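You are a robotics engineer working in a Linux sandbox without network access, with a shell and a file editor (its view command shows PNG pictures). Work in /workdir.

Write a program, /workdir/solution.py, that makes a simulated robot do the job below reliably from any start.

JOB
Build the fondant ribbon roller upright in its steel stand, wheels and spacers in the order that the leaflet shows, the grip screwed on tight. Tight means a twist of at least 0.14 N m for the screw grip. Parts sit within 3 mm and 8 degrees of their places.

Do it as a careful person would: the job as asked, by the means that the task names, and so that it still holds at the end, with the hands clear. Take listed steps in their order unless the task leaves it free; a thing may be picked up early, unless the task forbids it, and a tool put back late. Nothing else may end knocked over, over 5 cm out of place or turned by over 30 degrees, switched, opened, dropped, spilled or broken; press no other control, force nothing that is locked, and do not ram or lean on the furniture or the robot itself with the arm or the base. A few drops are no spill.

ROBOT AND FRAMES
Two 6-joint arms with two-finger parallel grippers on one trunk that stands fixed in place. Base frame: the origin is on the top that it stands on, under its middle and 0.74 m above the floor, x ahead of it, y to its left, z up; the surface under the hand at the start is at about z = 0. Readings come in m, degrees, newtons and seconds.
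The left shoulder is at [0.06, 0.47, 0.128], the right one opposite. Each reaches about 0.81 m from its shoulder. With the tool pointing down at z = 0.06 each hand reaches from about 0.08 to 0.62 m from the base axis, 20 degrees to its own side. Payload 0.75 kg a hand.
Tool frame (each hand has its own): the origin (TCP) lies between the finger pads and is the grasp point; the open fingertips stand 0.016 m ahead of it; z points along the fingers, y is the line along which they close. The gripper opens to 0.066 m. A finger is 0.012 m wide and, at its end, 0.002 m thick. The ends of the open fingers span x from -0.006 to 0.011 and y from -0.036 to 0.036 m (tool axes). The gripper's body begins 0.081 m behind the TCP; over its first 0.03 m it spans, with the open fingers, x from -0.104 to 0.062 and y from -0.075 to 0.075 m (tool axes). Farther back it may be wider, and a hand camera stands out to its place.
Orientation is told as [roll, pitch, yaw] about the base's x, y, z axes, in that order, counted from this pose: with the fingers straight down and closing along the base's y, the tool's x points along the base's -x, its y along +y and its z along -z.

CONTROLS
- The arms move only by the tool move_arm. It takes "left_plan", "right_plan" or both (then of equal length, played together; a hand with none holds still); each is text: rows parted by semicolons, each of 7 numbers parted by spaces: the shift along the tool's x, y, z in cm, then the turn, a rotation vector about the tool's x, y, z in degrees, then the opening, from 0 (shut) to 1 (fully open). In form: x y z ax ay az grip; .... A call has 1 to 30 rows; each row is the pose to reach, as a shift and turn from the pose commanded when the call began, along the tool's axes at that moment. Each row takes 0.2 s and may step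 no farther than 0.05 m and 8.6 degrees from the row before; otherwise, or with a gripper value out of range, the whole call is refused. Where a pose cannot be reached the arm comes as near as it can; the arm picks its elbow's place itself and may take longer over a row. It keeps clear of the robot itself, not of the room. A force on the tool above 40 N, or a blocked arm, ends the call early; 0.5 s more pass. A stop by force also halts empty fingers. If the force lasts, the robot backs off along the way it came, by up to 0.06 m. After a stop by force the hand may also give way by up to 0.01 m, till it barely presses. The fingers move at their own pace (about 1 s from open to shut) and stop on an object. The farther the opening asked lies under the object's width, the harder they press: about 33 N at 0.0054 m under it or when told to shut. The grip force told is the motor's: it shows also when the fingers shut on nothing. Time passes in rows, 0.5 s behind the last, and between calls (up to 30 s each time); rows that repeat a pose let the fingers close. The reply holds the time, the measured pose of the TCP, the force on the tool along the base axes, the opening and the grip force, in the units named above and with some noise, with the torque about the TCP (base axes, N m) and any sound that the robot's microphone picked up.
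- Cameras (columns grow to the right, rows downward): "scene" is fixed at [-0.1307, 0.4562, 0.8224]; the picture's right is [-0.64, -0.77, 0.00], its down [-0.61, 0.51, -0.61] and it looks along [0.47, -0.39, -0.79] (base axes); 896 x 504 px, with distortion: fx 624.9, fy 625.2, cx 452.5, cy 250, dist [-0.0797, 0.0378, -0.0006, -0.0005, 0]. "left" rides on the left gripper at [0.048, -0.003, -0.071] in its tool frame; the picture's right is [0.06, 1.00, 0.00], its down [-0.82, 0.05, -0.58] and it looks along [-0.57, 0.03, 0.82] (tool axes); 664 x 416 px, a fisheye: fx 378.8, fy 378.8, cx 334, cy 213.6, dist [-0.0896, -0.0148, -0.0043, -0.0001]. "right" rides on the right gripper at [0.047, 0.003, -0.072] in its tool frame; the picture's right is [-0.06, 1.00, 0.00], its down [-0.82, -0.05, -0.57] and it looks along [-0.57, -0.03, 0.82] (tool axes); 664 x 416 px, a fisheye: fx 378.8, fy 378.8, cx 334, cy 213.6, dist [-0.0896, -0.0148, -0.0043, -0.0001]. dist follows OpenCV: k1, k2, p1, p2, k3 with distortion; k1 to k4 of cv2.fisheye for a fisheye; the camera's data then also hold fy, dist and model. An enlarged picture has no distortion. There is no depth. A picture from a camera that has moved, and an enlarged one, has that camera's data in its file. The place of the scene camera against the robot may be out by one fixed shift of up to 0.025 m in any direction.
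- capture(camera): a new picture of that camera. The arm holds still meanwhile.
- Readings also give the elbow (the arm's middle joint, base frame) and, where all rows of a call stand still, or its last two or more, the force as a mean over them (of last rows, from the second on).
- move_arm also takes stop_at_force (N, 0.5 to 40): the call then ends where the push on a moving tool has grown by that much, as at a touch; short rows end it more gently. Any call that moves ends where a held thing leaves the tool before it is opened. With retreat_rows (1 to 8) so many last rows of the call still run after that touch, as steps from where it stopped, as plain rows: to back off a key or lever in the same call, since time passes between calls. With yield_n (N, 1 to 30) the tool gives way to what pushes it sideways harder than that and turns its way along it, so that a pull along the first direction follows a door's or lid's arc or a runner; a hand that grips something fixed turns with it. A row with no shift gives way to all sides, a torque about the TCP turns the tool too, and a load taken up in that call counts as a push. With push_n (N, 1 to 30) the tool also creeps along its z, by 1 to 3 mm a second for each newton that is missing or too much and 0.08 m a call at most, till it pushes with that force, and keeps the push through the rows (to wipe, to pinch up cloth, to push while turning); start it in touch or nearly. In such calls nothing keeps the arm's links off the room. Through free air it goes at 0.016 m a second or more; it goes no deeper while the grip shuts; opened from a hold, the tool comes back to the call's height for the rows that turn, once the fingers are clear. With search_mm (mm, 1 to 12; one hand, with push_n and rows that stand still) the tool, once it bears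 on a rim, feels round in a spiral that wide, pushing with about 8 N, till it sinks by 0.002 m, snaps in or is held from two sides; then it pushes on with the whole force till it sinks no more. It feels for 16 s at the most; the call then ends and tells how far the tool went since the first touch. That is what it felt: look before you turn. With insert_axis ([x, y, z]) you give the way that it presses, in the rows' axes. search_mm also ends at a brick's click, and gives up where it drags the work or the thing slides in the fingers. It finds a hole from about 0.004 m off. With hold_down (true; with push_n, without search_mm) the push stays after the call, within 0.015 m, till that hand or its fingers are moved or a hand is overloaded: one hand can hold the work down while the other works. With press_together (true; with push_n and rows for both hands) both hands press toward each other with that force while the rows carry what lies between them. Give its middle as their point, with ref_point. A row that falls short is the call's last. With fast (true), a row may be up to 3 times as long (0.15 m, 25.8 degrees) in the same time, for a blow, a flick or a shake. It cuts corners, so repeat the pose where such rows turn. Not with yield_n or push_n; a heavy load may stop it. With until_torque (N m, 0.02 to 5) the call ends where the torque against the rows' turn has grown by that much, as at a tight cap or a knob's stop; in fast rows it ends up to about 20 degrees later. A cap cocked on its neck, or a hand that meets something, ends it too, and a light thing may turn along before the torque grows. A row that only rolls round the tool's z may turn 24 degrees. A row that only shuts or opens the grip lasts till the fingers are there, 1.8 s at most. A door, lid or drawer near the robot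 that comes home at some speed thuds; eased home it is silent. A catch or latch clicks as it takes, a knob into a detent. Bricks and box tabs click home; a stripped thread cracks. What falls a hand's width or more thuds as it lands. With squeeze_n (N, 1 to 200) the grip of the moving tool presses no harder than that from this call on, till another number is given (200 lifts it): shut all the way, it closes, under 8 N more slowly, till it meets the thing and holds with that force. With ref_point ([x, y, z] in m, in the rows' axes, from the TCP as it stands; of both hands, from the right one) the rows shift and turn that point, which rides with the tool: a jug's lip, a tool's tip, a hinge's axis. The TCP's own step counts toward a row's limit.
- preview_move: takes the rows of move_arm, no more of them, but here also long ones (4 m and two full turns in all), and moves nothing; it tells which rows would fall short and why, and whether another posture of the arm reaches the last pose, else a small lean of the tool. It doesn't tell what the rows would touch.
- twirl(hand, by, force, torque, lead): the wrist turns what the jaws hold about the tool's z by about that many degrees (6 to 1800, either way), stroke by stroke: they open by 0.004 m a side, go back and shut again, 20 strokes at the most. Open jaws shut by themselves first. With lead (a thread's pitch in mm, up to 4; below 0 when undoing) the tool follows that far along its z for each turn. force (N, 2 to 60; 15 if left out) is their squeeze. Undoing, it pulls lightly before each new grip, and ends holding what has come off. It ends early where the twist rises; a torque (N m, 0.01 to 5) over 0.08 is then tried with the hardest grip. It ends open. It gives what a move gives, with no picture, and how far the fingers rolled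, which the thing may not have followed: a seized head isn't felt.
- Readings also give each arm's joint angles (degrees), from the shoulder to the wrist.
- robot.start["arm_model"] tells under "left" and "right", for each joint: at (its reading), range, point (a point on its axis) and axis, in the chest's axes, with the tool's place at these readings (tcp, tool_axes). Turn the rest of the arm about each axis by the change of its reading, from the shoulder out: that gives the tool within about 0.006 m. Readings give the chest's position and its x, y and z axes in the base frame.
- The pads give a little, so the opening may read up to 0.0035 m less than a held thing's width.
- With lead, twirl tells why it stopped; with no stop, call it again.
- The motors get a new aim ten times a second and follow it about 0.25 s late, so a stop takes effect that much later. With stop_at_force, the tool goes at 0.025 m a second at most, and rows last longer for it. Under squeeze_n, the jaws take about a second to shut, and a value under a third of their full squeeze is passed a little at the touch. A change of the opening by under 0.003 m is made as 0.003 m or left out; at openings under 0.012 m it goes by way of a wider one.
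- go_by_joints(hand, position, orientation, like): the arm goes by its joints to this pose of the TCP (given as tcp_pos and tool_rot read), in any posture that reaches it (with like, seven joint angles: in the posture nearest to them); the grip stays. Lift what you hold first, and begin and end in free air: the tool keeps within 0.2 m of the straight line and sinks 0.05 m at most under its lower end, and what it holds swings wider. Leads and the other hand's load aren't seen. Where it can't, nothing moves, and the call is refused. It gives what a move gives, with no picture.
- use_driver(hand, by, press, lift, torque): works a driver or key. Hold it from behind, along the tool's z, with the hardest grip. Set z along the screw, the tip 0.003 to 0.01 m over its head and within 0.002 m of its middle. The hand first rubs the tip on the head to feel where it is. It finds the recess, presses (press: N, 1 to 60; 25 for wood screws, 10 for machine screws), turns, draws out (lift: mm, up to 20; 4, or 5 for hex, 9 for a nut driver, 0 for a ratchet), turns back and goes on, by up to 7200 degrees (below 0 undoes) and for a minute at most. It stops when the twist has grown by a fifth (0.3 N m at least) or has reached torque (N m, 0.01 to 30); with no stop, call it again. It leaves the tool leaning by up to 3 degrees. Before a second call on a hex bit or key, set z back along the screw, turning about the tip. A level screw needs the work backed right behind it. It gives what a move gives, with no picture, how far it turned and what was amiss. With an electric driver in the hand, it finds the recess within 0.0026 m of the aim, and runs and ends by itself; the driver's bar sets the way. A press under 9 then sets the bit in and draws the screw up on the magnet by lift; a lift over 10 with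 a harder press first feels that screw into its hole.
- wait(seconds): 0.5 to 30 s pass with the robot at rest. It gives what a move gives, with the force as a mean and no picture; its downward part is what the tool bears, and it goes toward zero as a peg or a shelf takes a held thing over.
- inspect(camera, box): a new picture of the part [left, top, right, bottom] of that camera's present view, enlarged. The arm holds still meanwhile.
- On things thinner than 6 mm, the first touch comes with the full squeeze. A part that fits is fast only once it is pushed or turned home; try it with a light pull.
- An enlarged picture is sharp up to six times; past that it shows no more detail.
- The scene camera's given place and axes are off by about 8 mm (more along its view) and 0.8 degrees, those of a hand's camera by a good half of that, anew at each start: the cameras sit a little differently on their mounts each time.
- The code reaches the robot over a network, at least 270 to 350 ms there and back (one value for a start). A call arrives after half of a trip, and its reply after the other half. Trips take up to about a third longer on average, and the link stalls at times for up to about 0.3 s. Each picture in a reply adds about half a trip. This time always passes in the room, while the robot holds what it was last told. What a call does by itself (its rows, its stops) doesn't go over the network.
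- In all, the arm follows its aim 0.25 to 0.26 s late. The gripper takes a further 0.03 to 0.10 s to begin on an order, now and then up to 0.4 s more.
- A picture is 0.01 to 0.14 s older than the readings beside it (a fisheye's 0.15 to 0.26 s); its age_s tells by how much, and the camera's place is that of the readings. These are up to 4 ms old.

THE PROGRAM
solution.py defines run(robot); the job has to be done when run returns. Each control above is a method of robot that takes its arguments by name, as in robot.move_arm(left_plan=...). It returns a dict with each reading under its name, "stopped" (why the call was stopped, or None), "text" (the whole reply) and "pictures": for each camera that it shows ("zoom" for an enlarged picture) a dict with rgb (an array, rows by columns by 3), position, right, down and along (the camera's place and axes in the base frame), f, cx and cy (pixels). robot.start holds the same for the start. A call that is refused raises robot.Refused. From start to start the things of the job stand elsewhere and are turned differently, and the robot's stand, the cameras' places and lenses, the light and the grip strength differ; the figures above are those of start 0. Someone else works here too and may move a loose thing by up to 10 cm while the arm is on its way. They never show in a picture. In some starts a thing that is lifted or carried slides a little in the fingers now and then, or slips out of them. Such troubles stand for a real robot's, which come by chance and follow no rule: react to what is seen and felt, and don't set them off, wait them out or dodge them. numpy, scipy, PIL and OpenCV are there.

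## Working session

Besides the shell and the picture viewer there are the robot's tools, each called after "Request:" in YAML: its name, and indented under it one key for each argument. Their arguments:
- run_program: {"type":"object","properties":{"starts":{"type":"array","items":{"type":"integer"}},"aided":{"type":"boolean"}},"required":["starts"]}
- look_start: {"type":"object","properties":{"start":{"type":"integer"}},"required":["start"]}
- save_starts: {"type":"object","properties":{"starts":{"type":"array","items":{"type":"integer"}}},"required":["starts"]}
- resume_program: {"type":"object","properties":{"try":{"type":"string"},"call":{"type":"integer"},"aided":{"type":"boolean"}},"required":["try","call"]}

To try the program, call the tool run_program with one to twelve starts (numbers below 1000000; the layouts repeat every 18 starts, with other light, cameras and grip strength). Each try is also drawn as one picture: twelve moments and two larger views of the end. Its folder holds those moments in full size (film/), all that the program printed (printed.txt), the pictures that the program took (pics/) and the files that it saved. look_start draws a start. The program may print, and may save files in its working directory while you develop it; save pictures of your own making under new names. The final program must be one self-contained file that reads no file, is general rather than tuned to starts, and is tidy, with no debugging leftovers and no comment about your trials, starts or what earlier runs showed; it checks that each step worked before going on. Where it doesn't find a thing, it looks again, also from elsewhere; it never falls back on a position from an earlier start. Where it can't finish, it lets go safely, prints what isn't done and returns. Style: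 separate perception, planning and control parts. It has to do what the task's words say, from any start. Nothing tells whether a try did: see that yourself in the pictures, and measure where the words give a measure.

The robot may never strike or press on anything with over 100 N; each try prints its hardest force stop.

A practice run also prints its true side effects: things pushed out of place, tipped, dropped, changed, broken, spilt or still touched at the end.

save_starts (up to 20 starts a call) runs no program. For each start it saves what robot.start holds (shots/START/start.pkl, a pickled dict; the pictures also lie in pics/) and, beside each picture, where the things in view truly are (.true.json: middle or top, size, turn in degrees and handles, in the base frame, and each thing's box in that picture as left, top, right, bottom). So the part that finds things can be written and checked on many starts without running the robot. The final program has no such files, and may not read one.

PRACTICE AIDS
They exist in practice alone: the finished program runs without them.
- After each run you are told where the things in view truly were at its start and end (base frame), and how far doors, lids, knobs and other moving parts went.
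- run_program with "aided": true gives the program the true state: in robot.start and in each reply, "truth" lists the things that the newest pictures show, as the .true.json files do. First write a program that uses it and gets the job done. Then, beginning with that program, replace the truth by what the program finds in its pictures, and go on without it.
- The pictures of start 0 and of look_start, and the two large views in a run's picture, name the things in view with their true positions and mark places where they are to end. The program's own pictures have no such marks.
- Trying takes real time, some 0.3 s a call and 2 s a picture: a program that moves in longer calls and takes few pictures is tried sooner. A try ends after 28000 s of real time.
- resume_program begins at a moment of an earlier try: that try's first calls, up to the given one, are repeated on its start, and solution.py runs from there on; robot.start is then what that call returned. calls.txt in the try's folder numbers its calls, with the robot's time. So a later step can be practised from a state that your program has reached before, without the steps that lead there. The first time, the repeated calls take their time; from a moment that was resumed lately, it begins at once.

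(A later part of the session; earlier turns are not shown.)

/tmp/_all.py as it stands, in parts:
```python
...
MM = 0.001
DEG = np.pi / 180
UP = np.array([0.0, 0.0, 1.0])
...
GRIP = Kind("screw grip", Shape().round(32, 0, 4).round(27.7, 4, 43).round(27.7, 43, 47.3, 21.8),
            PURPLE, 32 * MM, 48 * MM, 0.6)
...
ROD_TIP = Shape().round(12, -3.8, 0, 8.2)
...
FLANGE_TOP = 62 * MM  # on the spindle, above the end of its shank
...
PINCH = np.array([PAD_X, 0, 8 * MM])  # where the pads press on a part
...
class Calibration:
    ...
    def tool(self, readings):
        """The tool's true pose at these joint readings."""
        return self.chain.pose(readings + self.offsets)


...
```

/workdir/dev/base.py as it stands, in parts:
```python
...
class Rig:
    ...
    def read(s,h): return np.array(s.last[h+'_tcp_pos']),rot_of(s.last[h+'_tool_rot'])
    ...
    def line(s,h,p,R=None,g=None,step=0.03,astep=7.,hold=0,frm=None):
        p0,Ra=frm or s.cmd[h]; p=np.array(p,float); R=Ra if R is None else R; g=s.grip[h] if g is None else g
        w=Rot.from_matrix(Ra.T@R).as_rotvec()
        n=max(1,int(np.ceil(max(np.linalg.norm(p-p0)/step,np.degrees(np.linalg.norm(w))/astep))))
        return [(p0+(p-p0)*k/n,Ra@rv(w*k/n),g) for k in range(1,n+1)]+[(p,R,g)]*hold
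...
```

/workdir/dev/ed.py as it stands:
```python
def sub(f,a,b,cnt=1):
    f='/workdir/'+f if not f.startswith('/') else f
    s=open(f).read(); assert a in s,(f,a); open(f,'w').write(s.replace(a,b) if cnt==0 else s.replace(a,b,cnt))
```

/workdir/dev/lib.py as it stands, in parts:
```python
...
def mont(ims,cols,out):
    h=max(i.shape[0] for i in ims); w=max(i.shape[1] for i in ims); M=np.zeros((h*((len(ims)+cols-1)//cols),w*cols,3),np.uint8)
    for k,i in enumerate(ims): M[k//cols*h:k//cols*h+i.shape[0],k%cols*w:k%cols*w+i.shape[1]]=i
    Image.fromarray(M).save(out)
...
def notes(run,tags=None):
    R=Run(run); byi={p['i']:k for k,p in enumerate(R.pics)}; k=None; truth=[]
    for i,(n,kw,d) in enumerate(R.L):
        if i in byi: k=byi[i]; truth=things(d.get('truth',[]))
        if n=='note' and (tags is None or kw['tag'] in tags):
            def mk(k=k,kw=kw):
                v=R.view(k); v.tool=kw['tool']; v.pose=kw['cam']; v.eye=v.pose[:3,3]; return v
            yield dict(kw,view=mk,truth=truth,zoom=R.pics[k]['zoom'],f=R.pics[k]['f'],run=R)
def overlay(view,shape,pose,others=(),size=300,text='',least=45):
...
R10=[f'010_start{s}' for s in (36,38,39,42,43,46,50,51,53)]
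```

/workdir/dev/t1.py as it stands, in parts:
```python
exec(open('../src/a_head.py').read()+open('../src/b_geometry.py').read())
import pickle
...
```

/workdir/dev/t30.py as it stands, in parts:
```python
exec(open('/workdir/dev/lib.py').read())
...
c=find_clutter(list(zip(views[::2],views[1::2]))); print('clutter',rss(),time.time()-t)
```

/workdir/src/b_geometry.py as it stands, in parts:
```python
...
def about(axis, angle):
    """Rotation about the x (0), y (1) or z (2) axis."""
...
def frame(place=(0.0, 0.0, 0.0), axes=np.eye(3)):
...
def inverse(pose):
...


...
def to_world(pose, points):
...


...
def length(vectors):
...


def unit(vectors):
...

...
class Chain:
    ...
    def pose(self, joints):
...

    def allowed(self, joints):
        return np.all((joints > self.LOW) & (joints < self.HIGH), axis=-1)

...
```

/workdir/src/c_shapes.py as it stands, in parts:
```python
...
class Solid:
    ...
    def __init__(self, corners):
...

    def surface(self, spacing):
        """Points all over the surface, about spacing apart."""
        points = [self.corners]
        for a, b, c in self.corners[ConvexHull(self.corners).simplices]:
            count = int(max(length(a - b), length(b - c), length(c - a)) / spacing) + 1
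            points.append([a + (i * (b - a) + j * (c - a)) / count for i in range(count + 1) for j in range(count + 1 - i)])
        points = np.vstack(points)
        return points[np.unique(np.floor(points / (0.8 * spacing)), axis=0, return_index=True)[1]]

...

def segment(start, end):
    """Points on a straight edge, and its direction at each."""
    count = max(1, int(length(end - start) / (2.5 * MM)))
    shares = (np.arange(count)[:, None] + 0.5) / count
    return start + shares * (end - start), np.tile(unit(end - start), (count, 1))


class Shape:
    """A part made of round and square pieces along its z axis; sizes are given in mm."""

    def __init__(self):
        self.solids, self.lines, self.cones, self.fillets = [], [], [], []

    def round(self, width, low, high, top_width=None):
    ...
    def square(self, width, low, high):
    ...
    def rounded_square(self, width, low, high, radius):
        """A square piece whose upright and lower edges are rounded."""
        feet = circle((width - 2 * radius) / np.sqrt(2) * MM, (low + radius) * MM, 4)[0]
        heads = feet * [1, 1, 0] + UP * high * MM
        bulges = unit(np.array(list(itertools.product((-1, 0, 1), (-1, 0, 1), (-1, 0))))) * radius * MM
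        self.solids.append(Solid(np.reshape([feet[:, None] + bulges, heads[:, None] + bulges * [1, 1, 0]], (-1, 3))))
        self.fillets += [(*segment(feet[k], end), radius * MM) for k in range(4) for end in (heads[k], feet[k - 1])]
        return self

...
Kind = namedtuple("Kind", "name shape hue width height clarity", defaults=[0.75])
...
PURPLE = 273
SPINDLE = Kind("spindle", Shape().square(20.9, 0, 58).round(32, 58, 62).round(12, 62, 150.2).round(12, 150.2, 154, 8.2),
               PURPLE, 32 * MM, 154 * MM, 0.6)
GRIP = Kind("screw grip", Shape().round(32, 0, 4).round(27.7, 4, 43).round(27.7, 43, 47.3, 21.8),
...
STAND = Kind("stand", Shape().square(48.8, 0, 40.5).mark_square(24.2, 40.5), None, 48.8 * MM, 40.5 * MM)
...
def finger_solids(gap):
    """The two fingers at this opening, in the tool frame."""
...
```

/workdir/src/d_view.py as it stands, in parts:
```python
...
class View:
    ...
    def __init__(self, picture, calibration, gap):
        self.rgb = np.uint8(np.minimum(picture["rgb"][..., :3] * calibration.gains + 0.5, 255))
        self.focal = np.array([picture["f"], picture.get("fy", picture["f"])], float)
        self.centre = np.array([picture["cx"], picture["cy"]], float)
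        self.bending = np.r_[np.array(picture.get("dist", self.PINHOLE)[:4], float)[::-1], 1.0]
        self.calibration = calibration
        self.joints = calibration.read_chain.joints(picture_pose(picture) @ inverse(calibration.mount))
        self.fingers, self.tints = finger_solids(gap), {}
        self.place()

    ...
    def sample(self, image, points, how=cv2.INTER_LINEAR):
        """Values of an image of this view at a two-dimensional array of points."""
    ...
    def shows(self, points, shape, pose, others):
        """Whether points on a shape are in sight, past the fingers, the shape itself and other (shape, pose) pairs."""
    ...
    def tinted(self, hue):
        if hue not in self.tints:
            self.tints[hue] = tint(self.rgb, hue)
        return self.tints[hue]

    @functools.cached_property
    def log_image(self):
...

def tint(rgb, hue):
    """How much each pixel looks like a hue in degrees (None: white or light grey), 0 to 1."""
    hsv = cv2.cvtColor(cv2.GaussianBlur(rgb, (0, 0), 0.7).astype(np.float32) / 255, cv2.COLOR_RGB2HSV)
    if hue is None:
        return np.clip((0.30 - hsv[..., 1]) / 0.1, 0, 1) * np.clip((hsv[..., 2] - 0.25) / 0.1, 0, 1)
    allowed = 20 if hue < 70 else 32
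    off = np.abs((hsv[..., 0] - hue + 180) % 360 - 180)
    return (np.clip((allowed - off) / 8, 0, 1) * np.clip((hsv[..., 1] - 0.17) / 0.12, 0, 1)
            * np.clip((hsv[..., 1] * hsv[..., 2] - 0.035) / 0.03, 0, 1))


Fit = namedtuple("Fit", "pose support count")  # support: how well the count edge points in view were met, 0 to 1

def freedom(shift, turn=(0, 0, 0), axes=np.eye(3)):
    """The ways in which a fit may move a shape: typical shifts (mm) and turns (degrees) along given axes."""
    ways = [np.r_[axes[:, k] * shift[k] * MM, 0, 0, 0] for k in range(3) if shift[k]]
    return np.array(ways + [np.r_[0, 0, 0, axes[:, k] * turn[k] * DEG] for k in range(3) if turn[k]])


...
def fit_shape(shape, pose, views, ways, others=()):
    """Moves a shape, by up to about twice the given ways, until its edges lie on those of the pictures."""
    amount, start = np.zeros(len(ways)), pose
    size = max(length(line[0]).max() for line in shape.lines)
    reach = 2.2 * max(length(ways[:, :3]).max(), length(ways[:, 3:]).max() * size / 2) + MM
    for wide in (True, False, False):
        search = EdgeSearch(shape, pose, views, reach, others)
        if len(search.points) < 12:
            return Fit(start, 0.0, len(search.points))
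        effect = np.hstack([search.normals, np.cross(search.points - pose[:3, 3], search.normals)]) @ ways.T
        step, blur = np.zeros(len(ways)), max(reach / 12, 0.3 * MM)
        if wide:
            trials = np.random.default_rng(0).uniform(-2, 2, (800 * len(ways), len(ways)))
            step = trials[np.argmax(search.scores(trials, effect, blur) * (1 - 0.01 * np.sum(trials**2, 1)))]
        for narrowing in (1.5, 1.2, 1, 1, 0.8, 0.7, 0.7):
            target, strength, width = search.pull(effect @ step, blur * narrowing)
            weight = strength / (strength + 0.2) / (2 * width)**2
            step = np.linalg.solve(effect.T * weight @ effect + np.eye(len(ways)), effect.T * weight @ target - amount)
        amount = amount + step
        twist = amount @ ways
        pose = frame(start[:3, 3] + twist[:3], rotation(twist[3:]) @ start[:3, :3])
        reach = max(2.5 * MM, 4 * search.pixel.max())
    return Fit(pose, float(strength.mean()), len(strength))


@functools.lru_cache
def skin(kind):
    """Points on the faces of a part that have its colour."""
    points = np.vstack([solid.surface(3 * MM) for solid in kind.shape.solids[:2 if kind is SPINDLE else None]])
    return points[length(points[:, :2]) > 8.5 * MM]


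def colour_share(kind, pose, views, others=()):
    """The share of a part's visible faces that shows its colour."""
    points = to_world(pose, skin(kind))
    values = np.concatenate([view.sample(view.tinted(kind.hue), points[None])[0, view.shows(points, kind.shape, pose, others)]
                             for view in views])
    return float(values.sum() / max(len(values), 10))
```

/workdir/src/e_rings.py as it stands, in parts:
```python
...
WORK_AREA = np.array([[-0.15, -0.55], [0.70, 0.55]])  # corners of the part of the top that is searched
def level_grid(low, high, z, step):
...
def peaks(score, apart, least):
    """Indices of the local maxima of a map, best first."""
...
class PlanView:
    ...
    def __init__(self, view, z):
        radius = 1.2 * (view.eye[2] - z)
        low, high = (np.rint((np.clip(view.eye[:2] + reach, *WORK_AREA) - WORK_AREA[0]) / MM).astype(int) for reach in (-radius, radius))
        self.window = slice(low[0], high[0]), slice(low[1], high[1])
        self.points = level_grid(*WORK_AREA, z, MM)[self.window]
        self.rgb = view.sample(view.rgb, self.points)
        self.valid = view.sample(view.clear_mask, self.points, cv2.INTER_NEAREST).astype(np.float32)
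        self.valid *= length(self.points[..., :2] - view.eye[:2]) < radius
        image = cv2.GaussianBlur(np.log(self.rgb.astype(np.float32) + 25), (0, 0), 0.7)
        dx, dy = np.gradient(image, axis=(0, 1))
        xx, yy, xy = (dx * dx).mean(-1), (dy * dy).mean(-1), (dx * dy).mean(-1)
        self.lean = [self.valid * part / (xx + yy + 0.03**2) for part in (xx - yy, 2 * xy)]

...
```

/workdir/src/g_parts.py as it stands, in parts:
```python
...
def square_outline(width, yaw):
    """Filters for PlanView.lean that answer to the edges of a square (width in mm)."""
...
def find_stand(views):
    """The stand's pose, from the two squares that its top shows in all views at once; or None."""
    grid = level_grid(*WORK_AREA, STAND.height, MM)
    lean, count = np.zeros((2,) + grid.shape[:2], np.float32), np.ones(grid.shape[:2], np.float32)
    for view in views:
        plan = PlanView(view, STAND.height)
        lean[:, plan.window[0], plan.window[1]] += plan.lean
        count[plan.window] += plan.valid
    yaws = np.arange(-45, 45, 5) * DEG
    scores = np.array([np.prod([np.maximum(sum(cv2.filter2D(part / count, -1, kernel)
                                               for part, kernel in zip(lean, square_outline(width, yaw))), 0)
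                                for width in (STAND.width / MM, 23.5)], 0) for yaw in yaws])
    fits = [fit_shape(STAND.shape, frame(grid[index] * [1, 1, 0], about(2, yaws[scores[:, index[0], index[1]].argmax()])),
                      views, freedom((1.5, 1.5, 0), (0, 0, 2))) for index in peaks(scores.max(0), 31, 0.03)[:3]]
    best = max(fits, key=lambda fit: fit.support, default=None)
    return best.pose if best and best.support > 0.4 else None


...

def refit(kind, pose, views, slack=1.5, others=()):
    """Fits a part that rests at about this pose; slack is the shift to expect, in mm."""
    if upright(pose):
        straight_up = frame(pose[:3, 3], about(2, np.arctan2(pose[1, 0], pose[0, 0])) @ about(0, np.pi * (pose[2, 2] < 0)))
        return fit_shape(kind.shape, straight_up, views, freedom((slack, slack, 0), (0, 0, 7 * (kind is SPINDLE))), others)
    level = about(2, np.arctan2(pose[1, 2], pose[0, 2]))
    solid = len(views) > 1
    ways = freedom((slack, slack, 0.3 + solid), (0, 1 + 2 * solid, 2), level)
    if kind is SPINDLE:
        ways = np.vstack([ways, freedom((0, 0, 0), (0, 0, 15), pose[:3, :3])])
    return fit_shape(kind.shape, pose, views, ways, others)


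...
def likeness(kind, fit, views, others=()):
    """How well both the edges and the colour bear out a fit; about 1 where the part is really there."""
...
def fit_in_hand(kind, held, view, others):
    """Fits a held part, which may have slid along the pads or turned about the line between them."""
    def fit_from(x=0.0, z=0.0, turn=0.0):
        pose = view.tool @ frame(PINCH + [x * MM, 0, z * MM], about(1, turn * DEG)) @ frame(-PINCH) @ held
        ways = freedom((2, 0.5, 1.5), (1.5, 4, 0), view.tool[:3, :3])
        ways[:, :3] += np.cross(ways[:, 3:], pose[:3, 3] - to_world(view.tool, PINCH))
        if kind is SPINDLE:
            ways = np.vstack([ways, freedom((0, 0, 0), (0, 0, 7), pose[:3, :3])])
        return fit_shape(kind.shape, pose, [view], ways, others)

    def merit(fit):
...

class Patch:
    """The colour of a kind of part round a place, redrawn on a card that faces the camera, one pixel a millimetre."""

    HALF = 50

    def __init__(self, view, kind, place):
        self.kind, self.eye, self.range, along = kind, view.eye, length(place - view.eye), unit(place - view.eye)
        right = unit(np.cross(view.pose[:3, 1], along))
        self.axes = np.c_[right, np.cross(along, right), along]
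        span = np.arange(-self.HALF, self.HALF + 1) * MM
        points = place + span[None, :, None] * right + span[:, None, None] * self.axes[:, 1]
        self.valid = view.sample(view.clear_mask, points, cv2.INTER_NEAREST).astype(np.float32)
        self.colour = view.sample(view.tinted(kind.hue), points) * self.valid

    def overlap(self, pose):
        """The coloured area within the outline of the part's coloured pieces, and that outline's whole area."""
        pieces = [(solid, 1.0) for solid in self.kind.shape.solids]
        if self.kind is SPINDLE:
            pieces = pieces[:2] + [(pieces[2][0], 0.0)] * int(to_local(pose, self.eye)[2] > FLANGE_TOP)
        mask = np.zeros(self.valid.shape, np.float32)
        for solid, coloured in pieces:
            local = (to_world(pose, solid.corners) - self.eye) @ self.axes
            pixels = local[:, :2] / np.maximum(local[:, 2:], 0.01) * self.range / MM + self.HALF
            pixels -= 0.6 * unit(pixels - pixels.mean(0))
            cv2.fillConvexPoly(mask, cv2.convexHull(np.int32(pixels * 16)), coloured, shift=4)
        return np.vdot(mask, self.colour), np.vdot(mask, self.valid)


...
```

```bash
cd /workdir; export OMP_NUM_THREADS=1 OPENBLAS_NUM_THREADS=1; cat > /tmp/e.py <<'E'
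exec(open('/workdir/dev/ed.py').read())
sub('src/c_shapes.py','''SPINDLE = Kind("spindle", Shape().square(20.9, 0, 58).round(32, 58, 62).round(12, 62, 150.2).round(12, 150.2, 154, 8.2),
               PURPLE, 32 * MM, 154 * MM, 0.6)''','''SHANK = Shape().rounded_square(22, 0, 58, 3.3)
SPINDLE = Kind("spindle", copy.deepcopy(SHANK).round(32, 58, 62).round(12, 62, 150.2).round(12, 150.2, 154, 8.2),
               PURPLE, 32 * MM, 154 * MM, 0.6)''')
sub('src/c_shapes.py','''def segment(start, end):
    """Points on a straight edge, and its direction at each."""
    count = max(1, int(length(end - start) / (2.5 * MM)))''','''def segment(start, end, spacing=2.5 * MM):
    """Points on a straight edge, and its direction at each."""
    count = max(1, int(length(end - start) / spacing))''')
sub('src/c_shapes.py','''        self.fillets += [(*segment(feet[k], end), radius * MM) for k in range(4) for end in (heads[k], feet[k - 1])]''',
'''        self.fillets += [(*edge, radius * MM) for k in range(4)
                         for edge in (segment(feet[k], heads[k]), segment(feet[k], feet[k - 1], 0.8 * MM))]''')
sub('src/d_view.py','''    size = max(length(line[0]).max() for line in shape.lines)''','''    size = max(length(line[0]).max() for line in shape.lines + shape.fillets)''')
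sub('src/d_view.py','''        self.fingers, self.tints = finger_solids(gap), {}''','''        self.fingers, self.last_tint = finger_solids(gap), {}''')
sub('src/d_view.py','''        if hue not in self.tints:
            self.tints[hue] = tint(self.rgb, hue)
        return self.tints[hue]
''','''        if hue not in self.last_tint:
            self.last_tint = {hue: tint(self.rgb, hue, darkest=0.08)}
        return self.last_tint[hue]

    def without_shading(self):
        """This view with only the edges between colours left: a shiny thing's highlights and shadows drop out."""
        view = copy.copy(self)
        view.log_image = 2 * (self.log_image - self.log_image.mean(-1, keepdims=True))
        return view
''')
sub('src/d_view.py','''def tint(rgb, hue):
    """How much each pixel looks like a hue in degrees (None: white or light grey), 0 to 1."""''','''def tint(rgb, hue, darkest=0.25):
    """How much each pixel looks like a hue in degrees (None: white, or a grey down to darkest), 0 to 1."""''')
sub('src/d_view.py','''np.clip((hsv[..., 2] - 0.25) / 0.1, 0, 1)''','''np.clip((hsv[..., 2] - darkest) / 0.1, 0, 1)''')
s=open('/workdir/src/d_view.py').read(); i=s.index('@functools.lru_cache\ndef skin')
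open('/workdir/src/d_view.py','w').write(s[:i]+'''@functools.lru_cache
def skin(kind):
    """Points on the faces of a part that have its colour, and the faces' normals there."""
    solids = kind.shape.solids[:2 if kind is SPINDLE else None]
    points = np.vstack([solid.surface(3 * MM) for solid in solids])
    normals = np.vstack([solid.normals(solid.surface(3 * MM)) for solid in solids])
    return [each[length(points[:, :2]) > 8.5 * MM] for each in (points, normals)]


def colour_share(kind, pose, views, others=()):
    """The share of a part's visible faces that shows its colour."""
    points, normals = to_world(pose, skin(kind)[0]), skin(kind)[1] @ pose[:3, :3].T
    areas = np.array([np.maximum(np.sum(normals * unit(view.eye - points), 1), 0) * view.shows(points, kind.shape, pose, others)
                      for view in views])
    colours = np.array([view.sample(view.tinted(kind.hue), points[None])[0] for view in views])
    return float(np.sum(areas * colours) / max(areas.sum(), 5))


''')
sub('src/c_shapes.py','''    def surface(self, spacing):''','''    def normals(self, points):
        """The outward directions of the faces nearest to points."""
        return self.planes[(points @ self.planes[:, :3].T + self.planes[:, 3]).argmax(-1), :3]

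    def surface(self, spacing):''')
sub('src/e_rings.py','''        self.points = level_grid(*WORK_AREA, z, MM)[self.window]''','''        self.points = level_grid(WORK_AREA[0] + low * MM, WORK_AREA[0] + (high - 0.5) * MM, z, MM)''')
sub('src/g_parts.py','''    yaws = np.arange(-45, 45, 5) * DEG
    scores = np.array([np.prod([np.maximum(sum(cv2.filter2D(part / count, -1, kernel)
                                               for part, kernel in zip(lean, square_outline(width, yaw))), 0)
                                for width in (STAND.width / MM, 23.5)], 0) for yaw in yaws])
    fits = [fit_shape(STAND.shape, frame(grid[index] * [1, 1, 0], about(2, yaws[scores[:, index[0], index[1]].argmax()])),
                      views, freedom((1.5, 1.5, 0), (0, 0, 2))) for index in peaks(scores.max(0), 31, 0.03)[:3]]
''','''    scores, yaws = np.zeros_like(lean)
    for yaw in np.arange(-45, 45, 5) * DEG:
        outer, inner = (sum(cv2.filter2D(part / count, -1, kernel) for part, kernel in zip(lean, square_outline(width, yaw)))
                        for width in (STAND.width / MM, 23.5))
        score = np.maximum(outer, 0) * np.maximum(inner, 0)
        yaws[score > scores], scores = yaw, np.maximum(score, scores)
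    fits = [fit_shape(STAND.shape, frame(grid[index] * [1, 1, 0], about(2, yaws[index])), views, freedom((1.5, 1.5, 0), (0, 0, 2)))
            for index in peaks(scores, 31, 0.03)[:3]]
''')
sub('src/g_parts.py','''        if kind is SPINDLE:
            ways = np.vstack([ways, freedom((0, 0, 0), (0, 0, 7), pose[:3, :3])])
        return fit_shape(kind.shape, pose, [view], ways, others)
''','''        return fit_shape(kind.shape, pose, [view], ways, others)
''')
sub('src/g_parts.py','''class Patch:''','''def fit_spin(pose, view):
    """The spindle's pose with its turn about its own axis measured anew, from the shank's outline in an enlarged view."""
    view, flange = view.without_shading(), (Shape().round(30, 58, 62), pose)
    ways = np.vstack([freedom((0.7, 0.7, 0), axes=view.pose[:3, :3]), freedom((0, 0, 0), (0, 0, 5), pose[:3, :3])])
    fits = [fit_shape(SHANK, pose @ frame(axes=about(2, spin * DEG)), [view], ways, [flange]) for spin in range(-45, 45, 10)]
    best = max(fits, key=lambda fit: fit.support)
    return Fit(frame(pose[:3, 3], best.pose[:3, :3]), best.support, best.count)


class Patch:''')
sub('src/b_geometry.py','''    def allowed(self, joints):
        return np.all((joints > self.LOW) & (joints < self.HIGH), axis=-1)''','''    def allowed(self, joints, slack=0.0):
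        return np.all((joints > self.LOW - slack) & (joints < self.HIGH + slack), axis=-1)''')
E
python /tmp/e.py; cat > dev/t34.py <<'E'
exec(open('/workdir/dev/lib.py').read())
f=lambda y:round((y+45)%90-45,1); yaw=lambda p:np.arctan2(p[1,0],p[0,0])/DEG
ims=[]; rng=np.random.default_rng(0)
for r in R10:
    out=[]
    for n in notes(r,['hand']):
        if n['zoom']:
            t=[t for t in n['truth'] if 'spindle' in t['name']][0]; v=n['view'](); t0=time.time()
            held=inverse(v.tool)@n['before']@frame(axes=about(2,rng.uniform(-.7,.7)))
            a=fit_in_hand(SPINDLE,held,v,()); b=fit_spin(a.pose,v); c=fit_in_hand(SPINDLE,inverse(v.tool)@b.pose,v,()); d=fit_spin(c.pose,v)
            out.append(f"{f(yaw(b.pose)-t['yaw'])}/{f(yaw(d.pose)-t['yaw'])}({b.support:.2f},{b.count},{likeness(SPINDLE,a,[v]):.1f},{likeness(SPINDLE,c,[v]):.1f})")
            if len(out)<3: ims.append(overlay(v,SPINDLE.shape,c.pose,size=360,text=out[-1]))
    print(r,*out,round(time.time()-t0,1))
mont(ims,5,'/tmp/m.png')
E
python dev/t34.py & python dev/t30.py 44; wait
```

```text
010_start36 0.2/-0.2(0.61,31,1.0,1.1) 0.1/-0.5(0.60,34,1.3,1.3) 0.3/-0.3(0.59,35,1.0,1.3) -11.6/-11.4(0.17,36,0.9,0.9) 1.4/36.8(0.13,35,0.9,1.2) 38.5/36.1(0.17,38,0.9,0.9) 2.9/2.8(0.19,38,0.9,1.1) 0.3
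010_start38 -0.1/4.7(0.50,36,0.9,0.9) 0.1/-0.1(0.64,39,0.9,1.2) -44.1/43.9(0.18,47,0.8,0.7) -0.2/0.3(0.54,34,0.7,1.2) -0.9/-0.8(0.55,34,1.0,1.1) -31.7/1.5(0.14,40,0.8,0.9) 39.0/35.5(0.15,44,0.9,0.9) 0.3
010_start39 0.9/1.4(0.63,35,1.0,1.3) 0.2/-0.0(0.18,44,0.8,1.3) -0.0/0.4(0.57,40,1.0,1.3) 1.6/-5.5(0.20,42,1.1,1.1) 0.4/0.2(0.48,35,1.0,1.3) -0.5/0.1(0.53,39,0.9,1.3) -3.0/-3.1(0.24,46,0.8,1.1) 1.5
010_start42 0.7/-0.7(0.68,21,0.9,1.0) 0.3
010_start43 0.0/0.1(0.70,38,1.0,1.3) 0.4
010_start46 -0.7/-0.3(0.65,38,0.9,1.2) 0.4
010_start50 0.5/38.4(0.67,25,0.9,1.0) 37.2/35.8(0.17,41,1.0,0.8) 37.0/35.2(0.18,39,0.8,0.8) 1.4/-0.2(0.15,36,0.8,1.3) -0.4/-3.5(0.59,31,1.0,1.0) -0.7/-0.7(0.61,31,1.0,1.2) -0.3/-0.4(0.57,29,1.1,1.2) 0.4
010_start51 -0.8/-0.1(0.66,26,1.0,1.3) 0.4
010_start53 -0.1/-0.3(0.66,42,0.9,1.2) 0.6/0.9(0.70,41,0.9,1.3) 0.6/0.2(0.70,43,1.3,1.4) 0.4
start (100, 101)
survey (226, 290) 28.739543914794922 11
stand (227, 343) 36.37627935409546
parts 13 (288, 343) 49.79612755775452
clutter (302, 366) 55.136393308639526
```

```bash
cd /workdir; export OMP_NUM_THREADS=1 OPENBLAS_NUM_THREADS=1; cat > dev/t34.py <<'E'
exec(open('/workdir/dev/lib.py').read())
f=lambda y:round((y+45)%90-45,1); yaw=lambda p:np.arctan2(p[1,0],p[0,0])/DEG
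ims=[]; rng=np.random.default_rng(0)
for r in R10:
    out=[]; N=list(notes(r,['hand']))
    for m,n in zip(N,N[1:]):
        if n['zoom']:
            t=[t for t in n['truth'] if 'spindle' in t['name']][0]; v=n['view'](); u=m['view'](); t0=time.time()
            held=inverse(u.tool)@m['before']@frame(axes=about(2,rng.uniform(-.7,.7)))
            a=fit_in_hand(SPINDLE,held,u,()); b=fit_spin(a.pose,v); c=fit_in_hand(SPINDLE,inverse(u.tool)@b.pose,u,()); d=fit_spin(c.pose,v)
            out.append(f"{f(yaw(b.pose)-t['yaw'])}/{f(yaw(d.pose)-t['yaw'])}({b.support:.2f},{b.count},{likeness(SPINDLE,a,[u]):.1f},{likeness(SPINDLE,c,[u]):.1f})")
            if b.support<.4 and len(ims)<12: ims+=[overlay(u,SPINDLE.shape,a.pose,size=400),overlay(v,SPINDLE.shape,b.pose,size=400,text=out[-1])]
    print(r,*out,round(time.time()-t0,1))
if ims: mont(ims,4,'/tmp/m.png')
E
python dev/t34.py
```

```text
010_start36 -0.3/-0.4(0.61,32,0.9,1.1) -0.5/-0.6(0.61,32,1.1,1.1) 0.0/0.1(0.61,37,0.9,1.1) 0.6/0.0(0.43,31,0.7,1.1) 0.3/0.3(0.62,30,0.9,1.1) 0.6/0.5(0.58,31,0.8,1.1) 1.0/1.1(0.63,30,0.9,1.0) 1.5
010_start38 1.2/1.0(0.53,36,0.9,1.0) 0.3/0.3(0.66,39,0.9,1.0) -0.3/-0.3(0.63,41,0.8,1.0) -0.2/0.2(0.59,32,0.9,1.1) 0.1/-0.2(0.56,31,0.9,1.1) 0.3/0.2(0.62,35,0.9,1.1) 0.5/0.9(0.61,33,0.8,1.0) 1.8
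010_start39 0.3/0.8(0.58,37,1.0,1.1) -0.0/-0.1(0.55,39,0.9,1.2) -0.1/0.3(0.58,39,0.9,1.1) -0.2/0.9(0.20,40,1.0,0.9) -0.2/0.2(0.48,36,1.0,1.2) -0.4/0.0(0.56,36,1.0,1.2) -2.4/-3.6(0.23,46,0.8,0.9) 1.8
010_start42 43.8/43.5(0.70,23,0.9,0.8) 1.4
010_start43 0.0/0.1(0.70,40,1.0,1.0) 0.3
010_start46 0.4/0.3(0.61,40,0.9,1.0) 0.4
010_start50 0.3/0.5(0.69,27,0.9,0.9) -0.3/-0.5(0.64,30,0.8,0.9) -0.1/41.0(0.63,30,0.7,0.6) -0.2/0.3(0.62,30,0.8,1.0) -0.2/-3.1(0.60,31,0.8,0.9) -0.3/-0.1(0.62,31,0.9,1.0) -0.1/-0.5(0.57,32,0.9,0.9) 0.3
010_start51 -0.2/-0.0(0.67,25,0.9,1.1) 0.3
010_start53 -0.2/-0.3(0.69,44,0.9,1.2) 0.7/0.9(0.70,42,1.0,1.2) 0.5/0.2(0.70,42,1.1,1.2) 0.4
```

View /tmp/m.png

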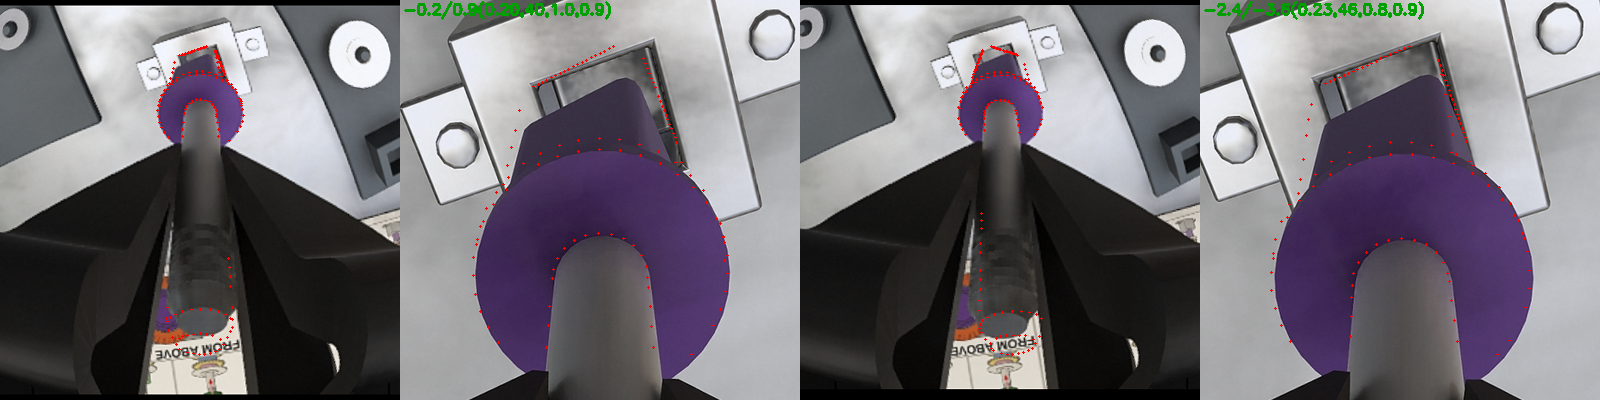

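```bash
cd /workdir; export OMP_NUM_THREADS=1 OPENBLAS_NUM_THREADS=1; cat > /tmp/e.py <<'E'
exec(open('/workdir/dev/ed.py').read())
sub('src/c_shapes.py','''SPINDLE = Kind("spindle", copy.deepcopy(SHANK).round(32, 58, 62)''','''SPINDLE = Kind("spindle", Shape(SHANK.solids).round(32, 58, 62)''')
sub('src/c_shapes.py','''    def __init__(self):
        self.solids, self.lines, self.cones, self.fillets = [], [], [], []''','''    def __init__(self, solids=()):
        self.solids, self.lines, self.cones, self.fillets = list(solids), [], [], []''')
sub('src/g_parts.py','''    return Fit(frame(pose[:3, 3], best.pose[:3, :3]), best.support, best.count)''','''    return best''')
E
python /tmp/e.py; cat > dev/t34.py <<'E'
exec(open('/workdir/dev/lib.py').read())
f=lambda y:round((y+45)%90-45,1); yaw=lambda p:np.arctan2(p[1,0],p[0,0])/DEG
ims=[]; rng=np.random.default_rng(0)
for r in R10:
    out=[]; N=list(notes(r,['hand']))
    for m,n in zip(N,N[1:]):
        if n['zoom']:
            t=[t for t in n['truth'] if 'spindle' in t['name']][0]; v=n['view'](); u=m['view'](); t0=time.time()
            held=inverse(u.tool)@m['before']@frame(axes=about(2,rng.uniform(-.7,.7)))
            a=fit_in_hand(SPINDLE,held,u,()); b=fit_spin(a.pose,v); sh=((b.pose-a.pose)[:3,3]@v.pose[:3,:3]/MM)[:2].round(1); e=f(yaw(b.pose)-t['yaw'])
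            out.append(f"{e}({b.support:.2f},{b.count},{likeness(SPINDLE,a,[u]):.1f}){sh}")
            if (b.support<.4 or abs(e)>2 or length(sh)>1.2 or r[-2:]=='42') and len(ims)<12: ims+=[overlay(u,SPINDLE.shape,a.pose,size=400),overlay(v,SHANK,b.pose,[(SPINDLE.shape.__class__().round(30,58,62),a.pose)],size=400,text=out[-1],least=250)]
    print(r,*out,round(time.time()-t0,1))
if ims: mont(ims,4,'/tmp/m.png')
E
python dev/t34.py
```

```text
010_start36 -0.2(0.61,32,1.0)[ 0.2 -0.1] -0.8(0.39,31,0.9)[ 1.  -2.2] 0.0(0.61,35,1.1)[0.5 0.4] 0.7(0.62,28,1.0)[0.3 0. ] -0.4(0.62,30,1.0)[0.4 0.4] 0.6(0.58,31,1.0)[0.3 0.2] 1.0(0.63,29,1.0)[-0.   0.4] 0.2
010_start38 1.2(0.53,36,1.0)[0.5 0.3] -38.3(0.02,29,0.9)[-0.1 -0.3] -0.3(0.64,40,1.0)[0.4 0.4] -0.2(0.59,32,1.0)[0.6 0.7] -0.5(0.56,33,1.1)[0.4 0.3] 0.3(0.62,35,1.1)[0.4 0.3] 0.5(0.62,33,1.0)[0.3 0.3] 0.2
010_start39 0.4(0.58,38,1.1)[0.4 0.6] -0.0(0.56,39,1.1)[0.6 0.4] 1.3(0.24,41,1.0)[-1.4  1.1] 0.6(0.58,34,1.1)[0.4 0.7] -0.2(0.48,36,1.1)[0.4 0.3] -0.4(0.56,39,1.2)[0.4 0.4] 0.8(0.59,36,1.1)[0.5 0.6] 0.2
010_start42 -1.9(0.70,21,0.9)[ 0.2 -0. ] 0.2
010_start43 -0.0(0.71,40,1.0)[0.3 0.4] 0.2
010_start46 -0.5(0.59,42,1.0)[0.4 0.5] 0.2
010_start50 0.3(0.67,29,0.9)[0.2 0.6] -1.0(0.63,32,0.9)[0.1 0.2] 0.7(0.64,27,0.9)[0.3 0.3] -0.2(0.62,31,1.0)[0.3 0.5] -0.9(0.61,32,1.0)[0.4 0.3] -0.3(0.62,30,1.0)[0.4 0.8] -0.1(0.57,32,0.9)[0.7 0.2] 0.1
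010_start51 -0.2(0.67,25,1.0)[0.4 0.5] 0.2
010_start53 -0.2(0.69,42,1.1)[0.4 0.1] 0.6(0.71,43,1.1)[0.3 0.5] 0.1(0.70,42,1.1)[0.3 0.6] 0.2
```

View /tmp/m.png

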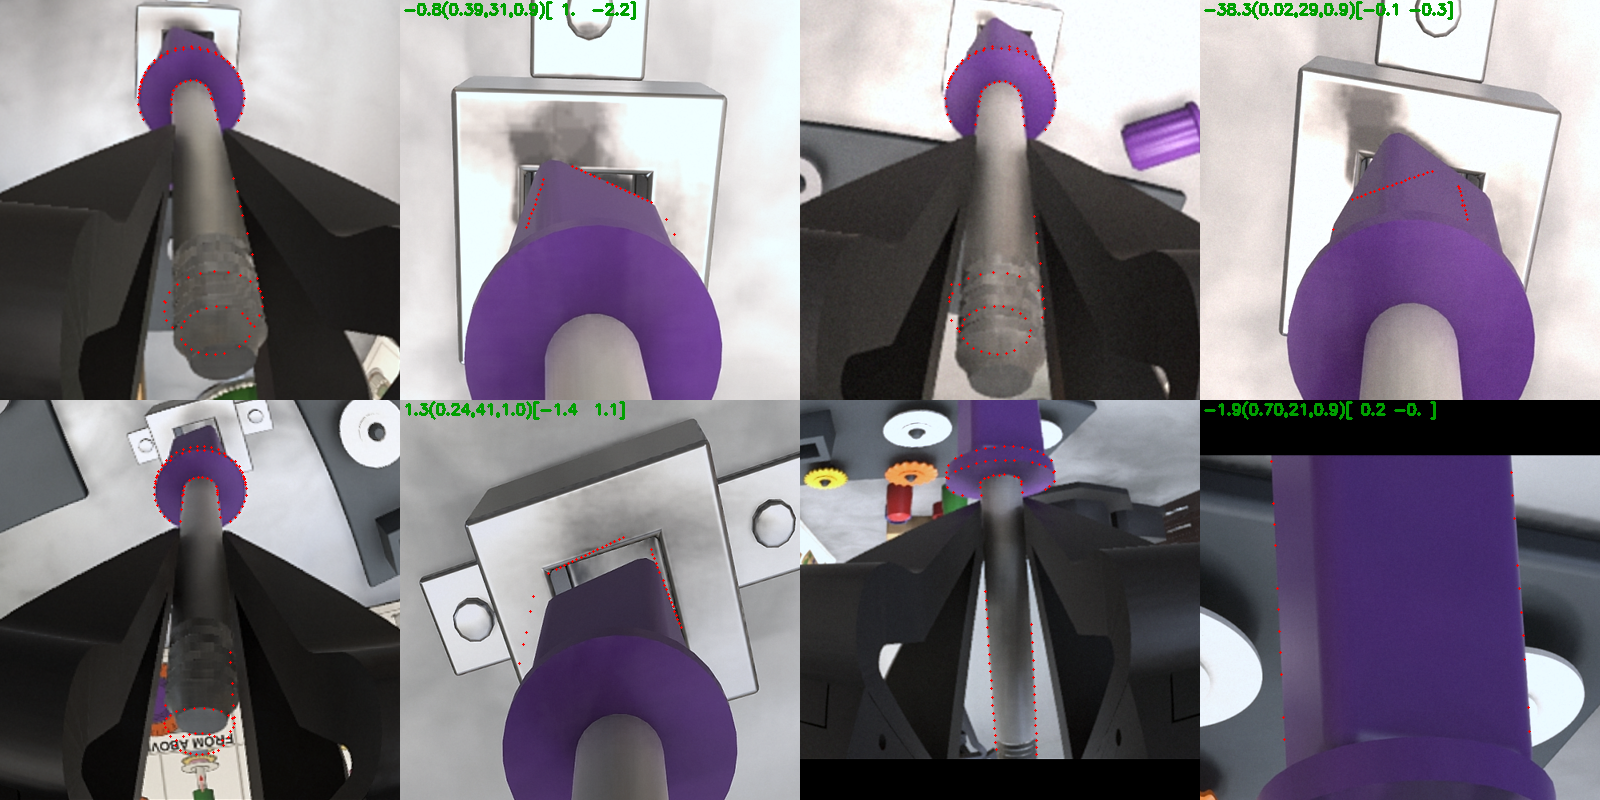

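```bash
cd /workdir; export OMP_NUM_THREADS=1 OPENBLAS_NUM_THREADS=1; cat > /tmp/e.py <<'E'
exec(open('/workdir/dev/ed.py').read())
sub('src/d_view.py','''def freedom(shift, turn=(0, 0, 0), axes=np.eye(3)):
    """The ways in which a fit may move a shape: typical shifts (mm) and turns (degrees) along given axes."""
    ways = [np.r_[axes[:, k] * shift[k] * MM, 0, 0, 0] for k in range(3) if shift[k]]
    return np.array(ways + [np.r_[0, 0, 0, axes[:, k] * turn[k] * DEG] for k in range(3) if turn[k]])''',
'''def freedom(shift, turn=(0, 0, 0), axes=np.eye(3), pivot=np.zeros(3)):
    """The ways in which a fit may move a shape: typical shifts (mm) along axes, and turns (degrees) at an offset pivot."""
    ways = [np.r_[axes[:, k] * shift[k] * MM, 0, 0, 0] for k in range(3) if shift[k]]
    return np.array(ways + [np.r_[np.cross(pivot, axes[:, k]), axes[:, k]] * turn[k] * DEG for k in range(3) if turn[k]])''')
sub('src/g_parts.py','''        ways = freedom((2, 0.5, 1.5), (1.5, 4, 0), view.tool[:3, :3])
        ways[:, :3] += np.cross(ways[:, 3:], pose[:3, 3] - to_world(view.tool, PINCH))
''','''        ways = freedom((2, 0.5, 1.5), (1.5, 4, 0), view.tool[:3, :3], to_world(view.tool, PINCH) - pose[:3, 3])
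''')
s=open('/workdir/src/g_parts.py').read(); i=s.index('def fit_spin'); j=s.index('class Patch')
s=s[:i]+s[j:]
s=s.replace('''def refit(kind''','''def fit_shank(pose, views, tilt):
    """Fits the shank's outline with the flange staying put: any turn of the spindle about its axis, and a tilt of some degrees."""
    views, flange = [view.without_shading() for view in views], (Shape().round(30, 58, 62), pose)
    ways = freedom((0.3, 0.3, 0), (tilt, tilt, 5), pose[:3, :3], pose[:3, 2] * FLANGE_TOP)
    return max((fit_shape(SHANK, pose @ frame(axes=about(2, spin * DEG)), views, ways, [flange]) for spin in range(-45, 45, 10)),
               key=lambda fit: fit.support)


def refit(kind''')
s=s.replace('''freedom((slack, slack, 0), (0, 0, 7 * (kind is SPINDLE))), others)''','''freedom((slack, slack, 0)), others)''')
s=s.replace('''    ways = freedom((slack, slack, 0.3 + solid), (0, 1 + 2 * solid, 2), level)
    if kind is SPINDLE:
        ways = np.vstack([ways, freedom((0, 0, 0), (0, 0, 15), pose[:3, :3])])
    return fit_shape(kind.shape, pose, views, ways, others)''','''    return fit_shape(kind.shape, pose, views, freedom((slack, slack, 0.3 + solid), (0, 1 + 2 * solid, 2), level), others)''')
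open('/workdir/src/g_parts.py','w').write(s)
E
python /tmp/e.py; sed -i 's/b=fit_spin(a.pose,v)/b=fit_shank(a.pose,[v],2.5)/; s/length(sh)>1.2 or r\[-2:\]==.42./False/' dev/t34.py; python dev/t34.py; sed -n 1,60p dev/t18.py; cat dev/t27.py | head -40
```

```text
010_start36 -0.2(0.61,32,1.0)[ 0.2 -0.1] -0.3(0.62,34,0.9)[-0.4 -2.4] 0.1(0.61,35,1.1)[0.5 0.3] 0.1(0.62,31,1.0)[0.4 0. ] 0.5(0.62,31,1.0)[0.5 0.3] 0.1(0.59,31,1.0)[0.3 0.2] 1.1(0.62,31,1.0)[-0.   0.4] 0.2
010_start38 1.3(0.53,37,1.0)[0.5 0.2] -0.1(0.66,41,0.9)[-0.3 -4.4] -0.2(0.63,40,1.0)[0.5 0.3] 0.1(0.59,32,1.0)[0.7 0.6] -0.4(0.56,33,1.1)[0.4 0.3] 0.9(0.62,33,1.1)[0.4 0.3] 0.5(0.63,33,1.0)[0.3 0.2] 0.2
010_start39 0.4(0.64,35,1.1)[0.5 0.5] -0.5(0.58,38,1.1)[0.7 0.3] 0.1(0.63,36,1.0)[0.3 3.9] 0.7(0.58,35,1.1)[0.5 0.6] 0.7(0.52,33,1.1)[0.5 0.3] 0.9(0.57,34,1.2)[0.5 0.3] -0.1(0.63,35,1.1)[0.6 0.5] 0.2
010_start42 -2.2(0.68,21,0.9)[ 0.4 -0. ] 0.2
010_start43 0.0(0.71,38,1.0)[0.3 0.4] 0.2
010_start46 -0.4(0.65,38,1.0)[0.5 0.4] 0.2
010_start50 0.4(0.69,26,0.9)[0.2 0.5] -0.1(0.63,27,0.9)[0.3 0.2] 0.1(0.66,28,0.9)[0.3 0.2] -0.2(0.62,30,1.0)[0.4 0.4] -0.9(0.60,32,1.0)[0.5 0.3] -0.3(0.62,31,1.0)[0.5 0.6] -0.0(0.58,32,0.9)[0.8 0.2] 0.1
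010_start51 -0.1(0.70,24,1.0)[0.6 0.4] 0.2
010_start53 -0.1(0.68,44,1.1)[0.4 0.1] 0.7(0.71,43,1.1)[0.4 0.3] 0.6(0.70,44,1.1)[0.3 0.4] 0.2
exec(open('/workdir/dev/lib.py').read())
import os
def scene_of(run):
    R=surveyed(run); f=f'/tmp/scene2_{run}.pkl'; K={k.name:k for k in ORDER}
    if not os.path.exists(f):
        st=find_stand(R.views); P=find_parts(ORDER,[Part(K[n],frame(p)) for n,p in R.rings],R.views,[Part(STAND,st)])
        pickle.dump((find_clutter(list(zip(R.views[::2],R.views[1::2]))),st,[(p.kind.name,p.pose) for p in P]),open(f,'wb'))
    c,st,P=pickle.load(open(f,'rb')); S=Scene(st); S.update([Part(K[n],p) for n,p in P],c)
    return R,S
def show(S,st,part,ch):
    z=part.pose[:3,2]; H=S.heights(); q=ch[st.arm].joints(st.tool); r=H.rooms(ch[st.arm],q[None],opening_for(st.grasp))
    return f"{'LR'[st.arm]}{np.arccos(min(1,-st.tool[2,2]))/DEG:.0f}°[{r[0][0]*1000:.0f},{r[1][0]*1000:.0f}]"+('' if st.rest is None else f"→({st.rest[0,3]:.2f},{st.rest[1,3]:.2f},{'up' if st.rest[2,2]>.9 else 'lie'})")
if __name__=='__main__':
  for run in RUNS[int(sys.argv[1])::2]:
    t=time.time(); R,S=scene_of(run); ch=[c.chain for c in R.cal.values()]; o=[]; n=len(S.loose)
    for k in ORDER:
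        part=next((r for r in S.loose if r.kind is k),None)
        if part is None: continue
        out=[]
        try:
            for _ in range(4):
                st=plan_step(ch,S,part,goal_of(k,S)); out.append(show(S,st,part,ch))
                if st.rest is None: break
                part.pose=st.rest
        except Trouble as e: out.append(str(e))
        o.append(' '.join(out)); S.add_built(part)
    print(run,n,S.stand.pose[:2,3],'|'.join(o),f'{time.time()-t:.0f}s',flush=True)
exec(open('/workdir/dev/lib.py').read())
K={k.name:k for k in RINGS}; LOG=[]
def trace(tag,**k): LOG.append((k['kind'],k['score']))
for run in RUNS[int(sys.argv[1])::2]:
    R=surveyed(run,redo=True); t=time.time(); LOG.clear(); st=find_stand(R.views)
    P=find_parts(ORDER,[],R.views,[Part(STAND,st)]); o=[]
    for p in P:
        c=to_local(R.W,to_world(p.pose,UP*p.kind.height/2)); T=[t for t in R.T if p.kind.name in t['name']]
        e=min([length(np.array(t['centre'])-c) for t in T],default=np.nan)
        if not e<.002: o.append(f'{p.kind.name} off {e*1000:.1f}')
    rej=sorted([(s,k.name) for k in K.values() for s in sorted([s for n,s in LOG if n==k.name])[::-1][ORDER.count(k):]]+[(s,k.name) for k in(SPINDLE,GRIP) for s in [s for n,s in LOG if n==k.name and 0]])[-2:]
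    acc=sorted([(s,k.name) for k in dict.fromkeys(ORDER) for s in sorted([s for n,s in LOG if n==k.name])[::-1][:ORDER.count(k)]])[:3]
    print(run,len(R.rings),f'res {R.res.max()*1000:.1f}',len(P),f'{time.time()-t:.0f}s',o,[f'{s:.2f}{n[:6]}' for s,n in acc],[f'{s:.2f}{n[:6]}' for s,n in rej],flush=True)
```

```bash
cd /workdir; export OMP_NUM_THREADS=1 OPENBLAS_NUM_THREADS=1; cat > dev/t35.py <<'E'
exec(open('/workdir/dev/lib.py').read())
ims=[]
for r in R10[3:6]:
    N=list(notes(r)); k=min(i for i,n in enumerate(N) if n['kind']=='screw grip')
    for n in N[k:]:
        v=n['view'](); sh=GRIP.shape if n['kind'] else ROD_TIP; t=[t for t in n['truth'] if 'grip' in t['name']]
        h=inverse(n['tool'])@n['pose']
        print(r,n['n'],n['tag'],f"{n['lk']:.2f}",h[:3,3]/MM,h[:3,2],t and (t[0]['centre'],t[0]['tilt']),to_world(n['pose'],UP*.024))
        ims.append(overlay(v,sh,n['pose'],size=300,text=f"{r[-2:]} {n['n']} {n['tag']}"))
mont(ims,6,'/tmp/m.png')
E
python dev/t35.py
```

```text
010_start42 74 take 1.05 [-23.14  -1.75  54.44] [0.93 0.   0.36] ([0.359, 0.141, 0.015], 93) [0.36 0.14 0.01]
010_start42 75 hand 0.76 [-12.2    0.21   6.3 ] [ 0.94 -0.01  0.35] ([0.104, 0.119, 0.064], 92) [0.1  0.12 0.06]
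010_start42 76 take 0.36 [22.36 -5.12 57.55] [ 0.67  0.01 -0.75] ([0.098, 0.114, 0.015], 93) [0.1  0.12 0.02]
010_start42 77 take 0.82 [24.62 -2.13 54.15] [ 0.7   0.01 -0.71] ([0.098, 0.114, 0.015], 93) [0.09 0.12 0.01]
010_start42 78 hand 0.85 [-16.57   0.22  31.89] [ 0.62 -0.01 -0.78] ([0.123, 0.199, 0.068], 3) [0.12 0.2  0.07]
010_start42 79 take 0.85 [-2.23  0.09 74.5 ] [ 0.  0. -1.] ([0.123, 0.199, 0.024], 0) [0.12 0.2  0.02]
010_start42 80 hand 0.72 [-2.93  0.12 24.47] [ 0.01 -0.01 -1.  ] ([0.31, 0.102, 0.208], 0) [0.31 0.1  0.21]
010_start42 81 tip 0.44 [18.19 -1.75 46.44] [ 0.01 -0.   -1.  ] ([0.31, 0.102, 0.208], 0) [0.3  0.12 0.19]
010_start42 82 hand 0.73 [-0.32  0.15 24.05] [ 0.01 -0.01 -1.  ] ([0.297, 0.123, 0.197], 1) [0.29 0.12 0.2 ]
010_start42 83 built 0.63 [ 0.54  0.83 80.36] [-0.01 -0.01 -1.  ] ([0.298, 0.12, 0.172], 0) [0.3  0.12 0.17]
010_start43 74 take 0.88 [-5.56 -0.36 62.35] [ 1.   -0.    0.01] ([0.45, 0.153, 0.015], 94) [0.46 0.15 0.01]
010_start43 75 hand 0.88 [-11.16  -0.17   8.96] [ 1.    0.   -0.04] ([0.132, 0.105, 0.064], 92) [0.14 0.1  0.06]
010_start43 76 take 0.86 [19.92  0.65 60.93] [ 0.67 -0.02 -0.74] ([0.134, 0.103, 0.015], 93) [0.14 0.1  0.02]
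010_start43 77 hand 0.81 [-15.72   0.38  27.6 ] [ 0.67 -0.01 -0.74] ([0.113, 0.262, 0.07], 1) [0.12 0.26 0.07]
010_start43 78 take 0.88 [-4.04  0.15 75.7 ] [ 0.  0. -1.] ([0.113, 0.264, 0.024], 0) [0.12 0.26 0.02]
010_start43 79 hand 0.70 [-0.82  0.24 23.37] [ 0.01 -0.01 -1.  ] ([0.362, 0.107, 0.207], 0) [0.37 0.1  0.21]
010_start43 80 tip 0.43 [18.12  0.18 44.6 ] [ 0. -0. -1.] ([0.362, 0.107, 0.207], 0) [0.35 0.12 0.19]
010_start43 81 hand 0.73 [-0.8   0.22 23.33] [ 0.01 -0.01 -1.  ] ([0.348, 0.122, 0.197], 0) [0.35 0.12 0.2 ]
010_start46 74 take 0.81 [-34.37   1.64  51.09] [0.93 0.01 0.36] ([0.211, 0.159, 0.015], 93) [0.21 0.16 0.01]
010_start46 75 hand 0.57 [-19.74   0.23   2.66] [ 0.94 -0.    0.34] ([0.105, 0.2, 0.064], 93) [0.1  0.2  0.06]
010_start46 76 take 0.77 [22.89 -1.01 57.44] [ 0.68 -0.01 -0.74] ([0.103, 0.199, 0.015], 93) [0.1  0.2  0.01]
010_start46 77 hand 0.82 [-14.93   0.4   28.01] [ 0.66 -0.01 -0.75] ([0.065, 0.239, 0.073], 0) [0.06 0.24 0.07]
010_start46 78 take 0.61 [-0.2   0.43 75.48] [-0. -0. -1.] ([0.064, 0.238, 0.024], 0) [0.06 0.24 0.02]
010_start46 79 hand 0.68 [-0.17  0.2  24.63] [ 0.02 -0.01 -1.  ] ([0.309, 0.104, 0.203], 1) [0.3  0.11 0.2 ]
010_start46 80 tip 0.42 [19.05 -0.58 41.87] [-0.   -0.01 -1.  ] ([0.309, 0.104, 0.203], 1) [0.29 0.12 0.19]
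010_start46 81 hand 0.71 [-0.22  0.09 25.02] [ 0.01 -0.   -1.  ] ([0.299, 0.119, 0.194], 1) [0.29 0.12 0.19]
010_start46 82 built 0.63 [ 2.15  0.1  90.58] [ 0.03  0.01 -1.  ] ([0.298, 0.12, 0.172], 0) [0.29 0.12 0.17]
```

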